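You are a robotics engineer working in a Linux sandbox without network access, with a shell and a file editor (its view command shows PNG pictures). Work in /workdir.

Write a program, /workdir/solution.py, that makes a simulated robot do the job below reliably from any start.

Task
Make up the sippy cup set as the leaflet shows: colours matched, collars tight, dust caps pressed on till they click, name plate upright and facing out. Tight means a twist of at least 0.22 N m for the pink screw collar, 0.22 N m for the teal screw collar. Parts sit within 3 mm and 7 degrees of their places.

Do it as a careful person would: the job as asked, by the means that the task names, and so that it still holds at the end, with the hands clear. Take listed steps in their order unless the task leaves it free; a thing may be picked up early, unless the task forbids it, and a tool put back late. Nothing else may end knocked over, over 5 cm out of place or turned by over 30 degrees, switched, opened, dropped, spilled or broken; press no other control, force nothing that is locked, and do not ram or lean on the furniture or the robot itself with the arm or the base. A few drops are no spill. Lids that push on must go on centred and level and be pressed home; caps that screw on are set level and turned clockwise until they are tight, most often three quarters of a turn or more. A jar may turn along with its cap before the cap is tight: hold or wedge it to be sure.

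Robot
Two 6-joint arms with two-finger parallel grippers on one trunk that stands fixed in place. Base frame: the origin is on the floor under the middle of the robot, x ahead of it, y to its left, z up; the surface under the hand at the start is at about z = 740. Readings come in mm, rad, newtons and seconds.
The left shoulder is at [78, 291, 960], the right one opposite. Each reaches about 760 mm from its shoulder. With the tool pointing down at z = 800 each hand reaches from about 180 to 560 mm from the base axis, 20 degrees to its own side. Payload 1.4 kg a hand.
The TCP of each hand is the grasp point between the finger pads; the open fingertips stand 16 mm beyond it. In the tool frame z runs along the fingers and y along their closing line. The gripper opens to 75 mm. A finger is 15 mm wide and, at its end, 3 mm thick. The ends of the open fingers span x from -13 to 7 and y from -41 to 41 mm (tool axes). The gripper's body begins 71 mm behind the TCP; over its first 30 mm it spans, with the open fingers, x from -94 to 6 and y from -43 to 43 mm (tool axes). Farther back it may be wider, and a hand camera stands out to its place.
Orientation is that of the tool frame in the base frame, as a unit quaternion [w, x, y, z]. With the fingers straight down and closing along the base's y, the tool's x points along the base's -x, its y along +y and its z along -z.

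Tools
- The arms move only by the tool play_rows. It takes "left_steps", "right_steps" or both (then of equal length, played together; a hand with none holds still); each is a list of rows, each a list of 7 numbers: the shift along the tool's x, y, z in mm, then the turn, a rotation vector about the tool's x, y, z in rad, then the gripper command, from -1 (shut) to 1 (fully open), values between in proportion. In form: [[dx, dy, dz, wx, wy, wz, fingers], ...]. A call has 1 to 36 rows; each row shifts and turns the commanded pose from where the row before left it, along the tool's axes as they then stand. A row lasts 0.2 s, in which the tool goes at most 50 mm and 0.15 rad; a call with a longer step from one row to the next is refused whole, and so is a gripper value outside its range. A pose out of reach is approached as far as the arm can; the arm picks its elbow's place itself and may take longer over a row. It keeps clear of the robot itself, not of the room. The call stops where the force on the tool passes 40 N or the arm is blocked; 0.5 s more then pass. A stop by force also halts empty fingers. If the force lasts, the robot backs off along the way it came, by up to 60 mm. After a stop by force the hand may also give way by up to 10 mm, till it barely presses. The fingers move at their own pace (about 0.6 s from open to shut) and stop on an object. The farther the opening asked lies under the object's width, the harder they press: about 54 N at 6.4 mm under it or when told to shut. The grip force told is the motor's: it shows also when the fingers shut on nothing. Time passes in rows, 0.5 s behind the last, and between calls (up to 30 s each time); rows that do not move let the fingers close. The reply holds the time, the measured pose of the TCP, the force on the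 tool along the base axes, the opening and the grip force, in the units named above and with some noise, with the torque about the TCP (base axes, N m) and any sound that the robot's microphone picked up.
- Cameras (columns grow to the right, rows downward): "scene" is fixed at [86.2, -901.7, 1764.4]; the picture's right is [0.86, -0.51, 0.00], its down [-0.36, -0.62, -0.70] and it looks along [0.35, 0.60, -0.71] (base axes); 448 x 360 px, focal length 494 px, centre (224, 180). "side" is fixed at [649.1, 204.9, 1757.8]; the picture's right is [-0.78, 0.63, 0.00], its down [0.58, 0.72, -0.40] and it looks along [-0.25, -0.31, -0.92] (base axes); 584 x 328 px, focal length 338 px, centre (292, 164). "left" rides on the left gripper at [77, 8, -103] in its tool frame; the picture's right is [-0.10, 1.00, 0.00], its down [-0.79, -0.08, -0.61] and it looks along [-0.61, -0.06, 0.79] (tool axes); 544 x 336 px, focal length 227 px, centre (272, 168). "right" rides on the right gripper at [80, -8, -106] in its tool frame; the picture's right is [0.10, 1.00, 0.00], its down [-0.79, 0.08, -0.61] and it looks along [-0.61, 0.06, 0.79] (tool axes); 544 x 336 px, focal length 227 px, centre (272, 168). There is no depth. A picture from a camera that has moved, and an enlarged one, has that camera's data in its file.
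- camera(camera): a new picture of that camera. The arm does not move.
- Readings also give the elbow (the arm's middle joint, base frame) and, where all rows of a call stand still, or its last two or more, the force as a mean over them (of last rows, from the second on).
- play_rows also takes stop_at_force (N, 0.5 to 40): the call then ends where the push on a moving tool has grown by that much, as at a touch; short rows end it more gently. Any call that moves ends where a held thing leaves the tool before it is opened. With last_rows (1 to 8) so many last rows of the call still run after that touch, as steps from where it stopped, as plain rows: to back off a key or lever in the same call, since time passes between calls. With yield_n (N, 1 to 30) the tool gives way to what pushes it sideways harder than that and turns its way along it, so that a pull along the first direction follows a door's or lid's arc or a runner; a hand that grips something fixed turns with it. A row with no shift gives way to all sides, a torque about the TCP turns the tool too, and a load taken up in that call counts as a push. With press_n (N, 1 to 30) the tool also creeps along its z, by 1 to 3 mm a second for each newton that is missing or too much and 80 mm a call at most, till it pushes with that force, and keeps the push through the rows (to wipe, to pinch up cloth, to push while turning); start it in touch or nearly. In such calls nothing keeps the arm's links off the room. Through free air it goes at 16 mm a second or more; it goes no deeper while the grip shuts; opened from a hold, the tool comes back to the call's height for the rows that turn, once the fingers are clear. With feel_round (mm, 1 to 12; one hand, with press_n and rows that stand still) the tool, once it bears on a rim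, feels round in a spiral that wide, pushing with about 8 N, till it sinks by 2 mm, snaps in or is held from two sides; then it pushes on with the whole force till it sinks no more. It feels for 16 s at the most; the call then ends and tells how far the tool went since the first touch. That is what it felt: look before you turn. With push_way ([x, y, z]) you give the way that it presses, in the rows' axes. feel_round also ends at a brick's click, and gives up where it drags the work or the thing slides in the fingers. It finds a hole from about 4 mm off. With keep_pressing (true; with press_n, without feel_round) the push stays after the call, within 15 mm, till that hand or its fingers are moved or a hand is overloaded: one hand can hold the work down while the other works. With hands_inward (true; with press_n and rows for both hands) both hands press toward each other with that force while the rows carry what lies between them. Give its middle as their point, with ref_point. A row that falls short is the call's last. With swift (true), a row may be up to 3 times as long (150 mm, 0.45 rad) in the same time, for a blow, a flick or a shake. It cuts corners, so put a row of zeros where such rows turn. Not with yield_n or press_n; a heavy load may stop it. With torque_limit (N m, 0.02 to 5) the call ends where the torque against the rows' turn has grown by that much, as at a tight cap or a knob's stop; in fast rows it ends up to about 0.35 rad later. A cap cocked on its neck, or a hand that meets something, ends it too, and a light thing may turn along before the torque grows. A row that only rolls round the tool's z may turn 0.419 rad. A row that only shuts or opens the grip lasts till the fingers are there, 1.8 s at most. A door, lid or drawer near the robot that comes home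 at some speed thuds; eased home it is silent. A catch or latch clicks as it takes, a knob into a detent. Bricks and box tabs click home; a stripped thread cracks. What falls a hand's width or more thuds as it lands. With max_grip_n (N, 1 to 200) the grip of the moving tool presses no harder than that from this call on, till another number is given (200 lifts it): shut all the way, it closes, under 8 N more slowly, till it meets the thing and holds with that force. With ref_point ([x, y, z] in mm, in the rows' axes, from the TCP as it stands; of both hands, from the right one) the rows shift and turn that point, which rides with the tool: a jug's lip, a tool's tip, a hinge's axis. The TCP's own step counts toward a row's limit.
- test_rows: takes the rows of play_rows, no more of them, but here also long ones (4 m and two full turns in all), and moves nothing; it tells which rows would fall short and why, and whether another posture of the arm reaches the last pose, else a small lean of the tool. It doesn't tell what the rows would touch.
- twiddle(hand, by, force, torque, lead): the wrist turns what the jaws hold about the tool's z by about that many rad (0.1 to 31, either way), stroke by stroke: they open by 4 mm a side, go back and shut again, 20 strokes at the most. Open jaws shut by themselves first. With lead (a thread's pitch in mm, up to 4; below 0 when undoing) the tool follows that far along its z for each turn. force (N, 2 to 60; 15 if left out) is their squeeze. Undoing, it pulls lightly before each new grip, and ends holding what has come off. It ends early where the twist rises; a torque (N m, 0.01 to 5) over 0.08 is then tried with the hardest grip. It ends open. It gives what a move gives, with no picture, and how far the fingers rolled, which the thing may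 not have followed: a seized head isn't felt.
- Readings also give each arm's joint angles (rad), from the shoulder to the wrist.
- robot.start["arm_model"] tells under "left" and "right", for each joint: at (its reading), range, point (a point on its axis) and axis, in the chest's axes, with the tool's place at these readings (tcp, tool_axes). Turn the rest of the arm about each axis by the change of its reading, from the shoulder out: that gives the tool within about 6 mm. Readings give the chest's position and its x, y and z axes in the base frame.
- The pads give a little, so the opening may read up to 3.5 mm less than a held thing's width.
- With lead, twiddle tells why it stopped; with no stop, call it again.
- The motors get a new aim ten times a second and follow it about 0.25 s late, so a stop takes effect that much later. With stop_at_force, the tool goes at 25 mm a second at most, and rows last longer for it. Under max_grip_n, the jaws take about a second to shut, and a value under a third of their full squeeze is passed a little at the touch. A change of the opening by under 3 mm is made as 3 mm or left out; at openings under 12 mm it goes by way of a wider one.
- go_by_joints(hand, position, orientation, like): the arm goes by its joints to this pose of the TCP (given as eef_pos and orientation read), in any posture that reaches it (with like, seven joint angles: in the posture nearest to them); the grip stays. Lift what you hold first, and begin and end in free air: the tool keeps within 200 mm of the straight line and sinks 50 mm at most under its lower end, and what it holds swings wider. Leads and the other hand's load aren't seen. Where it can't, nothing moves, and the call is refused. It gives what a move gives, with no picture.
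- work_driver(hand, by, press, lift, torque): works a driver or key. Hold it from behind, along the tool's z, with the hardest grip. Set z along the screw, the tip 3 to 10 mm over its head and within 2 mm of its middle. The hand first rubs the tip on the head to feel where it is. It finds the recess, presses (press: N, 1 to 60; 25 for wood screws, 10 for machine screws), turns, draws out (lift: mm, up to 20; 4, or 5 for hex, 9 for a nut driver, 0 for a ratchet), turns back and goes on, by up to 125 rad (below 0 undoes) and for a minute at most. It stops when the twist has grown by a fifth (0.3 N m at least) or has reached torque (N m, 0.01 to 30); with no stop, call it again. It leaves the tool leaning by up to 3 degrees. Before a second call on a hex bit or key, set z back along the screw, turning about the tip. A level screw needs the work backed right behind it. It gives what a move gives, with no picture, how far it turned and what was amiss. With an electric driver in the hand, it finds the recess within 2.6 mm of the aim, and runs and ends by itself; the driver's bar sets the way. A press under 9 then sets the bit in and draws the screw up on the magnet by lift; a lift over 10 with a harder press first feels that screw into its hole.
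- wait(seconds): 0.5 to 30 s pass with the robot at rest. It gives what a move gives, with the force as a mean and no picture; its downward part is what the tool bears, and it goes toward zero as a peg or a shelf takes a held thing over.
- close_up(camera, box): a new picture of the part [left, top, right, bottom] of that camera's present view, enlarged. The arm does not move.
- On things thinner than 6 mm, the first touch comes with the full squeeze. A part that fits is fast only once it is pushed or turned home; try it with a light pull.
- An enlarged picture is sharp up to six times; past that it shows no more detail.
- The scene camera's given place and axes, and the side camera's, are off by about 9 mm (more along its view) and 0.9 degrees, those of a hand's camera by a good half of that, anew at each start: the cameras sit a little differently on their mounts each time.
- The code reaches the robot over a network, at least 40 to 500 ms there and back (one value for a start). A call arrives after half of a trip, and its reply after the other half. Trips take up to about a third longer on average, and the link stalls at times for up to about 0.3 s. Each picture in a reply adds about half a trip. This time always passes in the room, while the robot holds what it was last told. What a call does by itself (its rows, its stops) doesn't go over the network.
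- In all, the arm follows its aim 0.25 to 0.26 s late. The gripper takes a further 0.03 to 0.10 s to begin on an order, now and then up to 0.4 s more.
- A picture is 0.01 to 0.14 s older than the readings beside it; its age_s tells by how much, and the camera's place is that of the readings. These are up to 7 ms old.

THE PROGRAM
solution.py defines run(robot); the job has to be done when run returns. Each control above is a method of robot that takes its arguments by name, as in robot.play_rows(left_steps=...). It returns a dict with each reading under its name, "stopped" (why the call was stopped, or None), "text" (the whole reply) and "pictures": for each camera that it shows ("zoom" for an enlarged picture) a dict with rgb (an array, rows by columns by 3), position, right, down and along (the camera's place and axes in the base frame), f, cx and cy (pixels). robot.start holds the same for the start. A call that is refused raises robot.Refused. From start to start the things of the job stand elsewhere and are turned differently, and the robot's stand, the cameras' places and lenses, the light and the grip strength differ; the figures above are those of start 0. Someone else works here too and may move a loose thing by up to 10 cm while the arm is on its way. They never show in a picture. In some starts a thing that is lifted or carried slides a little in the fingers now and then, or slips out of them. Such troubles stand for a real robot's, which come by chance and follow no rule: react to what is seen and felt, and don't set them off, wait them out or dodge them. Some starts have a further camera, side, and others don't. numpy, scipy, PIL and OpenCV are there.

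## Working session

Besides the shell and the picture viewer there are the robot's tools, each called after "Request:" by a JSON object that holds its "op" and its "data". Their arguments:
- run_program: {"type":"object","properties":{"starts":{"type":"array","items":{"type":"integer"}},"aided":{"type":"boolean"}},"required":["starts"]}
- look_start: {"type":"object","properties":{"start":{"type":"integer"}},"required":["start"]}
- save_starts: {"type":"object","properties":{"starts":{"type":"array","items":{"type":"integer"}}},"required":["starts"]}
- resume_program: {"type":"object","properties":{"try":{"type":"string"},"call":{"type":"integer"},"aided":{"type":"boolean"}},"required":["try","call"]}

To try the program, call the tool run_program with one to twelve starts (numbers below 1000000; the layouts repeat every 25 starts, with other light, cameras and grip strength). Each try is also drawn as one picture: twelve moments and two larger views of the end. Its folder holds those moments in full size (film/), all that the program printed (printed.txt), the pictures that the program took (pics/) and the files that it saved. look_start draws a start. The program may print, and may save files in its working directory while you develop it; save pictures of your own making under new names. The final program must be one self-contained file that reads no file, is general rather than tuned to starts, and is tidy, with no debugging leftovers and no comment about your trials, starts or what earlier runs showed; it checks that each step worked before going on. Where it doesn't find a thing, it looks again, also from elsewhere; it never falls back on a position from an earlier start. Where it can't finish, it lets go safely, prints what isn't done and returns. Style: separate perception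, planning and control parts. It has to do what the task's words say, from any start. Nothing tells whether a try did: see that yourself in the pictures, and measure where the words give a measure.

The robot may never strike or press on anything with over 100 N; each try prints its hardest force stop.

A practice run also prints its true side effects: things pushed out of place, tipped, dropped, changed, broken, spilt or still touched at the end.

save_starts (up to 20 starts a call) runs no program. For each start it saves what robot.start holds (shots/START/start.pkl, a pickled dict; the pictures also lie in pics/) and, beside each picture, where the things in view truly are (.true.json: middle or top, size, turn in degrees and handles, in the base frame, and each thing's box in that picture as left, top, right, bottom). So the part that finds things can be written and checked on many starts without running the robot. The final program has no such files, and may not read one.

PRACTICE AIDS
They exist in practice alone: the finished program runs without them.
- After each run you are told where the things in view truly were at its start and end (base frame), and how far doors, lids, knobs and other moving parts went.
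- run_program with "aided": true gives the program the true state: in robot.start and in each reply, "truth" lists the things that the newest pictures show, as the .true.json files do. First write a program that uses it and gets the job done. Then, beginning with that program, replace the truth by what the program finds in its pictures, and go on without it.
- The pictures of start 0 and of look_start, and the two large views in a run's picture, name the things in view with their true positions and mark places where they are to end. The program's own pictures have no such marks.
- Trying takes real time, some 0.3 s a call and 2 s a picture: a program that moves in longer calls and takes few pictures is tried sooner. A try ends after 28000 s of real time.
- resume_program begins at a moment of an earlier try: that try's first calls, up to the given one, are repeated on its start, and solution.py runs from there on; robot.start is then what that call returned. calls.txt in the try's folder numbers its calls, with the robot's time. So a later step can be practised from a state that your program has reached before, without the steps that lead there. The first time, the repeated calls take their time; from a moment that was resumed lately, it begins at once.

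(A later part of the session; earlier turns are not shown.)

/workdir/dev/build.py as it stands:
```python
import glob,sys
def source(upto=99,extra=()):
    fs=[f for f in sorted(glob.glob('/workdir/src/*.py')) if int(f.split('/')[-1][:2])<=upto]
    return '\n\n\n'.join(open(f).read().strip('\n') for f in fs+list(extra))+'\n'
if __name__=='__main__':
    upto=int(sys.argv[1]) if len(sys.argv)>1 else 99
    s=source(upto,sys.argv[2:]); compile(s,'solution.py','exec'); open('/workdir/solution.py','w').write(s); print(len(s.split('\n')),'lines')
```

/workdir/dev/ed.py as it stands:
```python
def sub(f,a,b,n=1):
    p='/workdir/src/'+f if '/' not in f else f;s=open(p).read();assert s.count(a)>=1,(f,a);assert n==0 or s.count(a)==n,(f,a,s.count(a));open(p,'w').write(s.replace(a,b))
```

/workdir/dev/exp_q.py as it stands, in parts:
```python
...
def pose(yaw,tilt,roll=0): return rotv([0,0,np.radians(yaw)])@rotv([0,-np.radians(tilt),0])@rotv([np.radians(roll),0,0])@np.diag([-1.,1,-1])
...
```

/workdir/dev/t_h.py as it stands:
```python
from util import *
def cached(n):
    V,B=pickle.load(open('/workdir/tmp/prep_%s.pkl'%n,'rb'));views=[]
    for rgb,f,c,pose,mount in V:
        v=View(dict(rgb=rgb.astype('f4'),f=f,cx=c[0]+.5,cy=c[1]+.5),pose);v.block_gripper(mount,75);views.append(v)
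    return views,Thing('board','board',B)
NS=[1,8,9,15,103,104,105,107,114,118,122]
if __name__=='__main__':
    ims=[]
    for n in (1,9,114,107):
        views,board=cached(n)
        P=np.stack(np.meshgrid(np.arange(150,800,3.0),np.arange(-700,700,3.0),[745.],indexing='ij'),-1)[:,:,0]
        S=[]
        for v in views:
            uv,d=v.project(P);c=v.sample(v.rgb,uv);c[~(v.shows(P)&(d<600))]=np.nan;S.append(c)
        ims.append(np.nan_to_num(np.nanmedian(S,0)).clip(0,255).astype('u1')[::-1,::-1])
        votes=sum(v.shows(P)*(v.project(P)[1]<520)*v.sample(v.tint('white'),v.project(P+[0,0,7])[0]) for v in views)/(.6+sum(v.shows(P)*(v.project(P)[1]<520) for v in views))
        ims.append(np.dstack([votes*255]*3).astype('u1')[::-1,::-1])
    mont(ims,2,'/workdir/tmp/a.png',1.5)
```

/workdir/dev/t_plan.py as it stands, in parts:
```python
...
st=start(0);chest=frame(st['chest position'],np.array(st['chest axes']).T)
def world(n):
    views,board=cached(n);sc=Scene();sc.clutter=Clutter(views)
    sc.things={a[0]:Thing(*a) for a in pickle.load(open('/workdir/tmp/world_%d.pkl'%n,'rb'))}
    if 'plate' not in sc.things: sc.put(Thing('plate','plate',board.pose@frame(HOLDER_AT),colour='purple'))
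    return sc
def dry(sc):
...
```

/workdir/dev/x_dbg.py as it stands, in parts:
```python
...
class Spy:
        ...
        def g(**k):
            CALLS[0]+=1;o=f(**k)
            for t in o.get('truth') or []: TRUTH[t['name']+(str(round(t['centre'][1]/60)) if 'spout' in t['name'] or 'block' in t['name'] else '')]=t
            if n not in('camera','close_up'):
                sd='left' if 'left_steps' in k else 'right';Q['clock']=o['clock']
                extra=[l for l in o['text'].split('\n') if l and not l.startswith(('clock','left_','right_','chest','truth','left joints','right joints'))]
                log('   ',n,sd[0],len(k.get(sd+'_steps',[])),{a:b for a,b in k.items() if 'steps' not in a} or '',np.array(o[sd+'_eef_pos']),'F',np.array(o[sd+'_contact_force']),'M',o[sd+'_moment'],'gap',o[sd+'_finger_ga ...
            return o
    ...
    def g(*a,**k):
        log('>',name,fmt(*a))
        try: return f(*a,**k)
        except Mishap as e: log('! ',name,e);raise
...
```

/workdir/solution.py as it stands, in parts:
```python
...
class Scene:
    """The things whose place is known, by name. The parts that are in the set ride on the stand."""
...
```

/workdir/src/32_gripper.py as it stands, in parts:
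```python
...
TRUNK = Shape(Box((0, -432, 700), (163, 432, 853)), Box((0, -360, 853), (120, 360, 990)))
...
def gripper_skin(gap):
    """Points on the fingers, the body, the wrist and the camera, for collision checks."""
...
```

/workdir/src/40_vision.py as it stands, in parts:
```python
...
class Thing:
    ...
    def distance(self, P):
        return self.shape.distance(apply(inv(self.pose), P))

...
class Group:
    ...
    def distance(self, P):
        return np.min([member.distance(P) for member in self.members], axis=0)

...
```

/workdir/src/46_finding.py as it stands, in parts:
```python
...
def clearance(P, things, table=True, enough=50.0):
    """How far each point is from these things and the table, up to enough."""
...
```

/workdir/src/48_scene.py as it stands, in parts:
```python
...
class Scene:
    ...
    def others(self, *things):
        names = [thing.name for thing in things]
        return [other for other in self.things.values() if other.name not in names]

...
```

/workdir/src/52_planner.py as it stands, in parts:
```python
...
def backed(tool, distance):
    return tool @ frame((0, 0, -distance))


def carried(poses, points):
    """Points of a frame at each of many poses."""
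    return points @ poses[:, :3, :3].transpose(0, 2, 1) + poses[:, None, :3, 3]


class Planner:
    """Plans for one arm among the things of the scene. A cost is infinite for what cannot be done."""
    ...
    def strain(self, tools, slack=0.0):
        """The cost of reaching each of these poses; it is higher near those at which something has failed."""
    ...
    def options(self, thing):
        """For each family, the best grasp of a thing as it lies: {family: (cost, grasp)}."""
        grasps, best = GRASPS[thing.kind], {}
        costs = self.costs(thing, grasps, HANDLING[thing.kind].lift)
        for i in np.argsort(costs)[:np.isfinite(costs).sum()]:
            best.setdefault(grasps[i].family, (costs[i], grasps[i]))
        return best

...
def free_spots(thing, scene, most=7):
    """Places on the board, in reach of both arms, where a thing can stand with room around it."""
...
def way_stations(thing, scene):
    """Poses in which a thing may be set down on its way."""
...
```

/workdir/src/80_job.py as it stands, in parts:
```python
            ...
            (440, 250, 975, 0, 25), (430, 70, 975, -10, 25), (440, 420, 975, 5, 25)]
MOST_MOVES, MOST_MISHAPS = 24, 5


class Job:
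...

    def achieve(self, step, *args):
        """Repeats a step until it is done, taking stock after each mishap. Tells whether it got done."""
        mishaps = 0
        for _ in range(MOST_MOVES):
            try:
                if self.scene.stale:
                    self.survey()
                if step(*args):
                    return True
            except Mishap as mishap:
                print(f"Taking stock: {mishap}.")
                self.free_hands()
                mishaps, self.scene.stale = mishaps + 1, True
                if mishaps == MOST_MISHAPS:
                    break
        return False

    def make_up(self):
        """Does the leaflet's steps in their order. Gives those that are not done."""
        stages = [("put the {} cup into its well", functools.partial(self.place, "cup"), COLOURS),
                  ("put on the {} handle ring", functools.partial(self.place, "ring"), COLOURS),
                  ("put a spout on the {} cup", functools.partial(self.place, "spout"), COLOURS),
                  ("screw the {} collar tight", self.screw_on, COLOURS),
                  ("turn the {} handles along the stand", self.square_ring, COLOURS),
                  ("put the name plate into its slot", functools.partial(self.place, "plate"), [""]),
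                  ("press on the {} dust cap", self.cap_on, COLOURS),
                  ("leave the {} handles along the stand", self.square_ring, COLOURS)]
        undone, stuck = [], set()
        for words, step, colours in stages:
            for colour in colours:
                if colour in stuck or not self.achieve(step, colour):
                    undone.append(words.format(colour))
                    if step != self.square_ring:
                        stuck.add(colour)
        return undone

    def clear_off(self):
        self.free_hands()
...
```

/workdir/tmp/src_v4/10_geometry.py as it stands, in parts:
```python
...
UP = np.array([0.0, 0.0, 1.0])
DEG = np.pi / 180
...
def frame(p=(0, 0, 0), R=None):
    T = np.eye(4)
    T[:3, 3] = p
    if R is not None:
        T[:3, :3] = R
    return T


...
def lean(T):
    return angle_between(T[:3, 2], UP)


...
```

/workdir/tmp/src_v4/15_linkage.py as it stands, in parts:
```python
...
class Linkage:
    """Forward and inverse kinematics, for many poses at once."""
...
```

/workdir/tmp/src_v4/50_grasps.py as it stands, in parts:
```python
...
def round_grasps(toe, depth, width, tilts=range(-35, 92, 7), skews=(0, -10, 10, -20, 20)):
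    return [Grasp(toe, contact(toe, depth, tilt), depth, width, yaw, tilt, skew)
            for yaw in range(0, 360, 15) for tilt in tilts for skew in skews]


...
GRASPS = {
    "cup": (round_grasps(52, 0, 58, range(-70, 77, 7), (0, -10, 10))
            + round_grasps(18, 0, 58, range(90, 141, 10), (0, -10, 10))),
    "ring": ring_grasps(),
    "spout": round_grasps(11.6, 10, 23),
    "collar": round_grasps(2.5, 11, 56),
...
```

View /workdir/tmp/a.png

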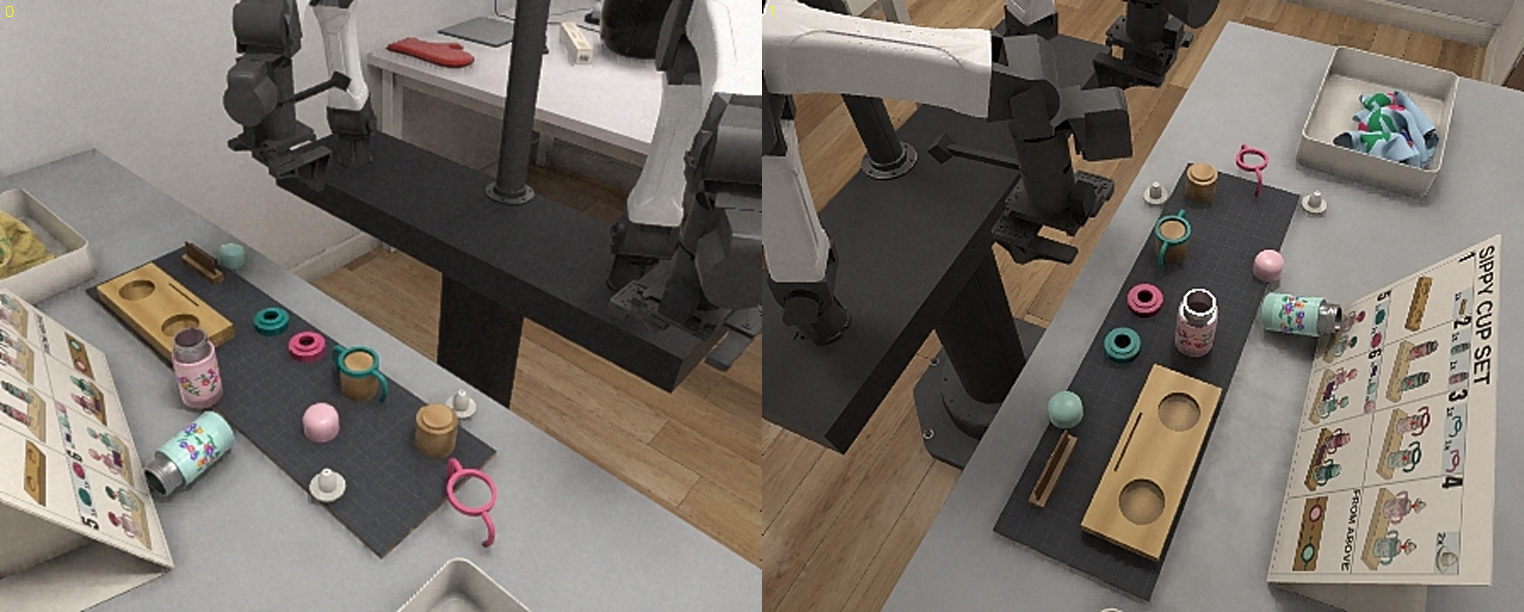

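```bash
cd /workdir/dev && cat > t_9.py <<'E'
from t_plan import *
for n in (9,114):
    sc=world(n);PL={s:Planner(Linkage(st['arm_model'][s],chest),sc) for s in('left','right')};t=sc.things['teal cup'];print(n,t.pose[:3,3],t.pose[:3,2])
    for s in PL:
        o=PL[s].options(t);print(s,{k:round(v[0],1) for k,v in o.items()})
        G=GRASPS['cup'];tools=t.pose@np.array([g.tool for g in G]);a=np.isfinite(PL[s].strain(tools));print(' reach',a.sum(),{g.family for g,x in zip(G,a) if x})
    print('spots',np.array(free_spots(t,sc)).round().tolist());W=way_stations(t,sc);print(len(W),[(p[:2,3].round().tolist(),round(np.arctan2(p[1,2],p[0,2])/DEG)) for p in W if lean(p)>1])
    print(dry(sc))
E
python3 t_9.py
```

```text
9 [629.07  32.32 769.68] [0.98 0.2  0.01]
left {}
 reach 63 {(18, 130, -10, 0), (18, 130, 10, 0), (18, 140, -10, 0), (18, 110, 10, 0), (18, 140, 10, 0), (18, 140, 0, 0), (18, 110, 0, 0), (18, 110, -10, 0), (18, 120, -10, 0), (18, 120, 10, 0), (18, 120, 0, 0), (18, 130, 0, 0)}
right {}
 reach 12 {(18, 140, 10, 0), (18, 140, 0, 0), (18, 140, -10, 0)}
spots [[523.0, 11.0, 749.0], [515.0, -49.0, 749.0], [429.0, -212.0, 749.0], [562.0, 42.0, 749.0], [482.0, 40.0, 749.0], [527.0, 261.0, 749.0], [508.0, 200.0, 749.0]]
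49 [([523.0, 66.0], -90), ([504.0, 62.0], -70), ([488.0, 53.0], -50), ([476.0, 38.0], -30), ([469.0, 20.0], -10), ([469.0, 1.0], 10), ([476.0, -17.0], 30), ([488.0, -31.0], 50), ([504.0, -41.0], 70), ([523.0, -44.0], 90), ([542.0, -41.0], 110), ([559.0, -31.0], 130), ([571.0, -17.0], 150), ([577.0, 1.0], 170), ([577.0, 20.0], -170), ([571.0, 38.0], -150), ([559.0, 53.0], -130), ([542.0, 62.0], -110), ([515.0, 6.0], -90), ([496.0, 2.0], -70), ([479.0, -92.0], 50), ([496.0, -101.0], 70), ([515.0, -104.0], 90), ([534.0, -101.0], 110), ([550.0, -7.0], -130), ([534.0, 2.0], -110), ([429.0, -157.0], -90), ([410.0, -160.0], -70), ([394.0, -170.0], -50), ([381.0, -184.0], -30), ([375.0, -202.0], -10), ([375.0, -221.0], 10), ([381.0, -239.0], 30), ([394.0, -254.0], 50), ([410.0, -263.0], 70), ([429.0, -267.0], 90), ([448.0, -263.0], 110), ([464.0, -254.0], 130), ([483.0, -221.0], 170), ([483.0, -202.0], -170), ([464.0, -170.0], -130), ([448.0, -160.0], -110)]
 | tcup NONE | pcup r35 | trin r28 | prin l28,r49 | tspo l28,r28 | pspo r35 | tcol r28 T131/35 c4 R-85/-45/-10/45/85 v2 | pcol r28 T122/28 c5 R-85/-45/-10/45/85 v2 | p r20 v3 | tcap r28 P28 c1 | pcap r35 P35 c1 T22
114 [608.15  17.59 765.38] [ 0.93 -0.03  0.37]
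left {(18, 110, 0, 0): np.float64(16.4), (18, 110, 10, 0): np.float64(17.0), (18, 110, -10, 0): np.float64(17.4), (18, 120, 0, 0): np.float64(20.9), (18, 120, -10, 0): np.float64(21.3), (18, 120, 10, 0): np.float64(22.3)}
 reach 93 {(18, 130, -10, 0), (18, 130, 10, 0), (18, 140, -10, 0), (18, 110, 10, 0), (18, 140, 10, 0), (18, 100, 0, 0), (18, 140, 0, 0), (18, 100, -10, 0), (18, 110, 0, 0), (18, 100, 10, 0), (18, 110, -10, 0), (18, 120, -10, 0), (18, 120, 10, 0), (18, 120, 0, 0), (18, 130, 0, 0)}
right {(18, 110, 0, 0): np.float64(19.3), (18, 110, 10, 0): np.float64(22.3), (18, 120, 0, 0): np.float64(23.0)}
 reach 83 {(18, 130, -10, 0), (18, 130, 0, 0), (18, 130, 10, 0), (18, 110, 10, 0), (18, 140, 10, 0), (18, 100, 0, 0), (18, 140, 0, 0), (18, 100, -10, 0), (18, 110, 0, 0), (18, 100, 10, 0), (18, 110, -10, 0), (18, 120, -10, 0), (18, 120, 10, 0), (18, 120, 0, 0), (18, 140, -10, 0)}
spots [[513.0, 34.0, 749.0], [506.0, 174.0, 749.0], [505.0, 124.0, 749.0], [557.0, 193.0, 749.0], [552.0, 3.0, 749.0], [482.0, -5.0, 749.0], [427.0, -194.0, 749.0]]
50 [([513.0, 89.0], -90), ([494.0, 86.0], -70), ([477.0, 76.0], -50), ([465.0, 62.0], -30), ([458.0, 44.0], -10), ([458.0, 25.0], 10), ([465.0, 7.0], 30), ([477.0, -8.0], 50), ([494.0, -18.0], 70), ([513.0, -21.0], 90), ([531.0, -18.0], 110), ([548.0, -8.0], 130), ([560.0, 7.0], 150), ([567.0, 25.0], 170), ([567.0, 44.0], -170), ([560.0, 62.0], -150), ([548.0, 76.0], -130), ([531.0, 86.0], -110), ([506.0, 229.0], -90), ([487.0, 226.0], -70), ([471.0, 217.0], -50), ([459.0, 202.0], -30), ([452.0, 184.0], -10), ([452.0, 165.0], 10), ([459.0, 147.0], 30), ([471.0, 132.0], 50), ([487.0, 123.0], 70), ([506.0, 119.0], 90), ([525.0, 123.0], 110), ([542.0, 132.0], 130), ([554.0, 147.0], 150), ([560.0, 165.0], 170), ([560.0, 184.0], -170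), ([554.0, 202.0], -150), ([542.0, 217.0], -130), ([525.0, 226.0], -110), ([505.0, 179.0], -90), ([486.0, 176.0], -70), ([470.0, 167.0], -50), ([486.0, 73.0], 70), ([505.0, 69.0], 90), ([524.0, 73.0], 110), ([524.0, 176.0], -110)]
 | tcup l110,r-42 | pcup r28 | trin r28 | prin l56 | tspo r35 | pspo l35,r28 | tcol r28 T150/28 c3 R-85/-45/-10/45/85 v2 | pcol r28 T141/28 c3 R-85/-45/-10/45/85 v2 | p r20 v3 | tcap r28 P28 c1 | pcap r49 P28 c1 T43
```

```bash
cd /workdir/dev && cat > t_9b.py <<'E'
from t_plan import *
sc=world(9);PL={s:Planner(Linkage(st['arm_model'][s],chest),sc) for s in('left','right')};t=sc.things['teal cup'];p=PL['left']
G=GRASPS['cup'];tools=t.pose@np.array([g.tool for g in G]);a=np.flatnonzero(np.isfinite(p.strain(tools)))
for i in a:
    T=tools[i][None];P=carried(T,gripper_skin(75));oth=sc.others(t)
    low=clearance(P,[x for x in oth if x.kind=='board']).min()
    if low<0: continue
    print(G[i].family,T[0,:3,3].round(),T[0,:3,2].round(2),'up',np.isfinite(p.strain(frame(UP*25)@T)),'back',np.isfinite(p.strain(backed(T,90))),'low %.0f'%low,{x.name:round(min(x.distance(carried(backed(T,d),gripper_skin(75))).min() for d in(0,36,90))) for x in oth if x.name in('pink cup','pink cap')},'own %.1f'%min(t.distance(carried(backed(T,d),gripper_skin(75))).min() for d in(0,36,90)),'clut %.0f'%sc.clutter.distance(P).min())
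E
python3 t_9b.py
```

```text
(18, 140, 10, 0) [663.  39. 770.] [ 0.78 -0.01 -0.63] up [ True] back [ True] low 0 {'pink cup': 2, 'pink cap': 36} own 5.8 clut 26
```

```bash
cd /workdir/dev && cat > /tmp/e3.py <<'E'
from ed import sub
sub('50_grasps.py','round_grasps(18, 0, 58, range(90, 141, 10), (0, -10, 10))','round_grasps(9, 5, 58, range(90, 141, 7), (0, -10, 10))')
sub('80_job.py','''        undone, stuck = [], set()
        for words, step, colours in stages:
            for colour in colours:
                if colour in stuck or not self.achieve(step, colour):
                    undone.append(words.format(colour))
                    if step != self.square_ring:
                        stuck.add(colour)
        return undone
''','''        undone, stuck = [], set()
        for words, step, colours in stages:
            left = [colour for colour in colours if colour not in stuck]
            for patience in PATIENCE:
                left = [colour for colour in left if not self.achieve(step, colour, patience)]
            undone += [words.format(colour) for colour in colours if colour in left or colour in stuck]
            if step != self.square_ring:
                stuck.update(left)
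        return undone
''')
sub('80_job.py','''    def achieve(self, step, *args):
        """Repeats a step until it is done, taking stock after each mishap. Tells whether it got done."""
        mishaps = 0
''','''    def achieve(self, step, colour, patience):
        """Repeats a step until it is done or has had so many mishaps. Tells whether it got done."""
''')
sub('80_job.py','step(*args)','step(colour)')
sub('80_job.py','''                mishaps, self.scene.stale = mishaps + 1, True
                if mishaps == MOST_MISHAPS:
''','''                patience, self.scene.stale = patience - 1, True
                if not patience:
''')
sub('80_job.py','''MOST_MOVES, MOST_MISHAPS = 24, 5
''','''MOST_MOVES = 24
# How many mishaps a step may have before the other colour gets its turn, round by round.
PATIENCE = (1, 2, 3)
''')
E
PYTHONPATH=. python3 /tmp/e3.py; python3 t_9b.py;  (python3 t_plan.py 0 & python3 t_plan.py 1; wait) | sed 's/ R-85.-45.-10.45.85//g'
```

```text
(9, 125, -10, 0) [647.  37. 774.] [ 0.61 -0.12 -0.79] up [False] back [ True] low 3 {'pink cup': 17, 'pink cap': 50} own 6.8 clut 37
(9, 132, -10, 0) [647.  37. 773.] [ 0.69 -0.07 -0.72] up [ True] back [ True] low 3 {'pink cup': 13, 'pink cap': 41} own 6.6 clut 37
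(9, 139, -10, 0) [647.  37. 773.] [ 0.76 -0.01 -0.64] up [ True] back [ True] low 3 {'pink cup': 6, 'pink cap': 33} own 6.3 clut 35
(9, 125, 10, 0) [647.  38. 774.] [ 0.63 -0.24 -0.74] up [ True] back [ True] low 3 {'pink cup': 19, 'pink cap': 38} own 6.8 clut 43
(9, 132, 0, 0) [647.  37. 773.] [ 0.7  -0.04 -0.72] up [ True] back [ True] low 8 {'pink cup': 3, 'pink cap': 49} own 8.3 clut 37
(9, 132, 10, 0) [647.  38. 773.] [ 0.72 -0.21 -0.66] up [ True] back [ True] low 3 {'pink cup': 16, 'pink cap': 35} own 6.6 clut 43
(9, 139, 0, 0) [647.  37. 773.] [ 0.78 -0.01 -0.63] up [ True] back [ True] low 3 {'pink cup': 1, 'pink cap': 39} own 8.3 clut 37
(9, 139, -10, 0) [647.  36. 773.] [ 0.73  0.16 -0.66] up [ True] back [ True] low 9 {'pink cup': -8, 'pink cap': 49} own 6.3 clut 32
(9, 132, 10, 0) [647.  37. 773.] [ 0.68 -0.03 -0.73] up [ True] back [ True] low 13 {'pink cup': 1, 'pink cap': 41} own 6.6 clut 43
(9, 139, 0, 0) [647.  36. 773.] [ 0.74  0.16 -0.65] up [ True] back [ True] low 8 {'pink cup': -12, 'pink cap': 55} own 8.3 clut 37
(9, 139, 10, 0) [647.  37. 773.] [ 0.77 -0.01 -0.64] up [ True] back [ True] low 5 {'pink cup': 1, 'pink cap': 38} own 6.3 clut 40
8  | tcup r28 | pcup r28 | trin r28 | prin r35 | tspo r49 | pspo r28 | tcol r28 T150/7 c2 v2 | pcol r28 T150/14 c2 v2 | p r20 v5 | tcap r28 P28 c1 | pcap r28 P28 c1 T33
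1  | tcup r35 | pcup r28 | trin r28 | prin l21,r28 | tspo l35,r28 | pspo l63 | tcol r28 T150/28 c3 v2 | pcol r28 T141/28 c4 v2 | p r20 v3 | tcap r14 P28 c1 | pcap r42 P35 c1 T61
15  | tcup r28 | pcup r28 | trin r28 | prin l80R,r28 | tspo r35 | pspo r35 | tcol r28 T150/14 c2 v2 | pcol r28 T150/7 c2 v2 | p r20 v3 | tcap r28 P28 c1 | pcap r28 P28 c1 T60
9  | tcup l125s10,r56 | pcup r35 | trin r28 | prin l28,r49 | tspo l28,r28 | pspo r35 | tcol r28 T131/35 c4 v2 | pcol r28 T122/28 c5 v2 | p r20 v3 | tcap r28 P28 c1 | pcap r35 P35 c1 T68
104  | tcup r35 | pcup r28 | trin r28 | prin l42,r28 | tspo l35,r28 | pspo l35,r28 | tcol r28 T131/28 c4 v2 | pcol r28 T131/28 c4 v2 | p r20 v3 | tcap r21 P28 c1 | pcap r28 P28 c1 T42
103  | tcup r49 | pcup l49 | trin r42 | prin l42 | tspo l28,r28 | pspo l49 | tcol r28 T131/28 c4 v2 | pcol r35 T103/35 c6 v2 | p r20 v3 | tcap r28 P28 c1 | pcap l49 P35 c1 T53
107  | tcup r21 | pcup r28 | trin r28 | prin l28,r28 | tspo l28,r28 | pspo l28,r28 | tcol r28 T150/21 c2 v2 | pcol r28 T150/14 c2 v2 | p r20 v3 | tcap r28 P28 c1 | pcap r28 P28 c1 T55
118  | tcup r28 | pcup r28 | trin r28 | prin r28 | tspo l35,r28 | pspo l28,r28 | tcol r28 T141/28 c4 v2 | pcol r28 T150/14 c2 v2 | p r20 v3 | tcap r28 P28 c1 | pcap r28 P28 c1 T33
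105  | tcup r35 | pcup r35 | trin r35 | prin l80R,l42 | tspo l28,r28 | pspo l42 | tcol r28 T131/28 c4 v2 | pcol r28 T131/35 c6 v2 | p r20 v3 | tcap r28 P28 c1 | pcap l49 P35 c1 T61
114  | tcup l104,r-42 | pcup r28 | trin r28 | prin l56 | tspo r35 | pspo l35,r28 | tcol r28 T150/28 c3 v2 | pcol r28 T141/28 c3 v2 | p r20 v3 | tcap r28 P28 c1 | pcap r49 P28 c1 T36
122  | tcup r28 | pcup r28 | trin r28 | prin r49s12 | tspo r28 | pspo r42 | tcol r28 T150/21 c2 v2 | pcol r28 T150/14 c2 v2 | p r20 v3 | tcap r28 P28 c1 | pcap r28 P28 c1 T22
```

```bash
cd /workdir && python3 dev/build.py 99 dev/x_dbg.py && python3 -m pyflakes solution.py 2>/dev/null | head
```

```text
2602 lines
```

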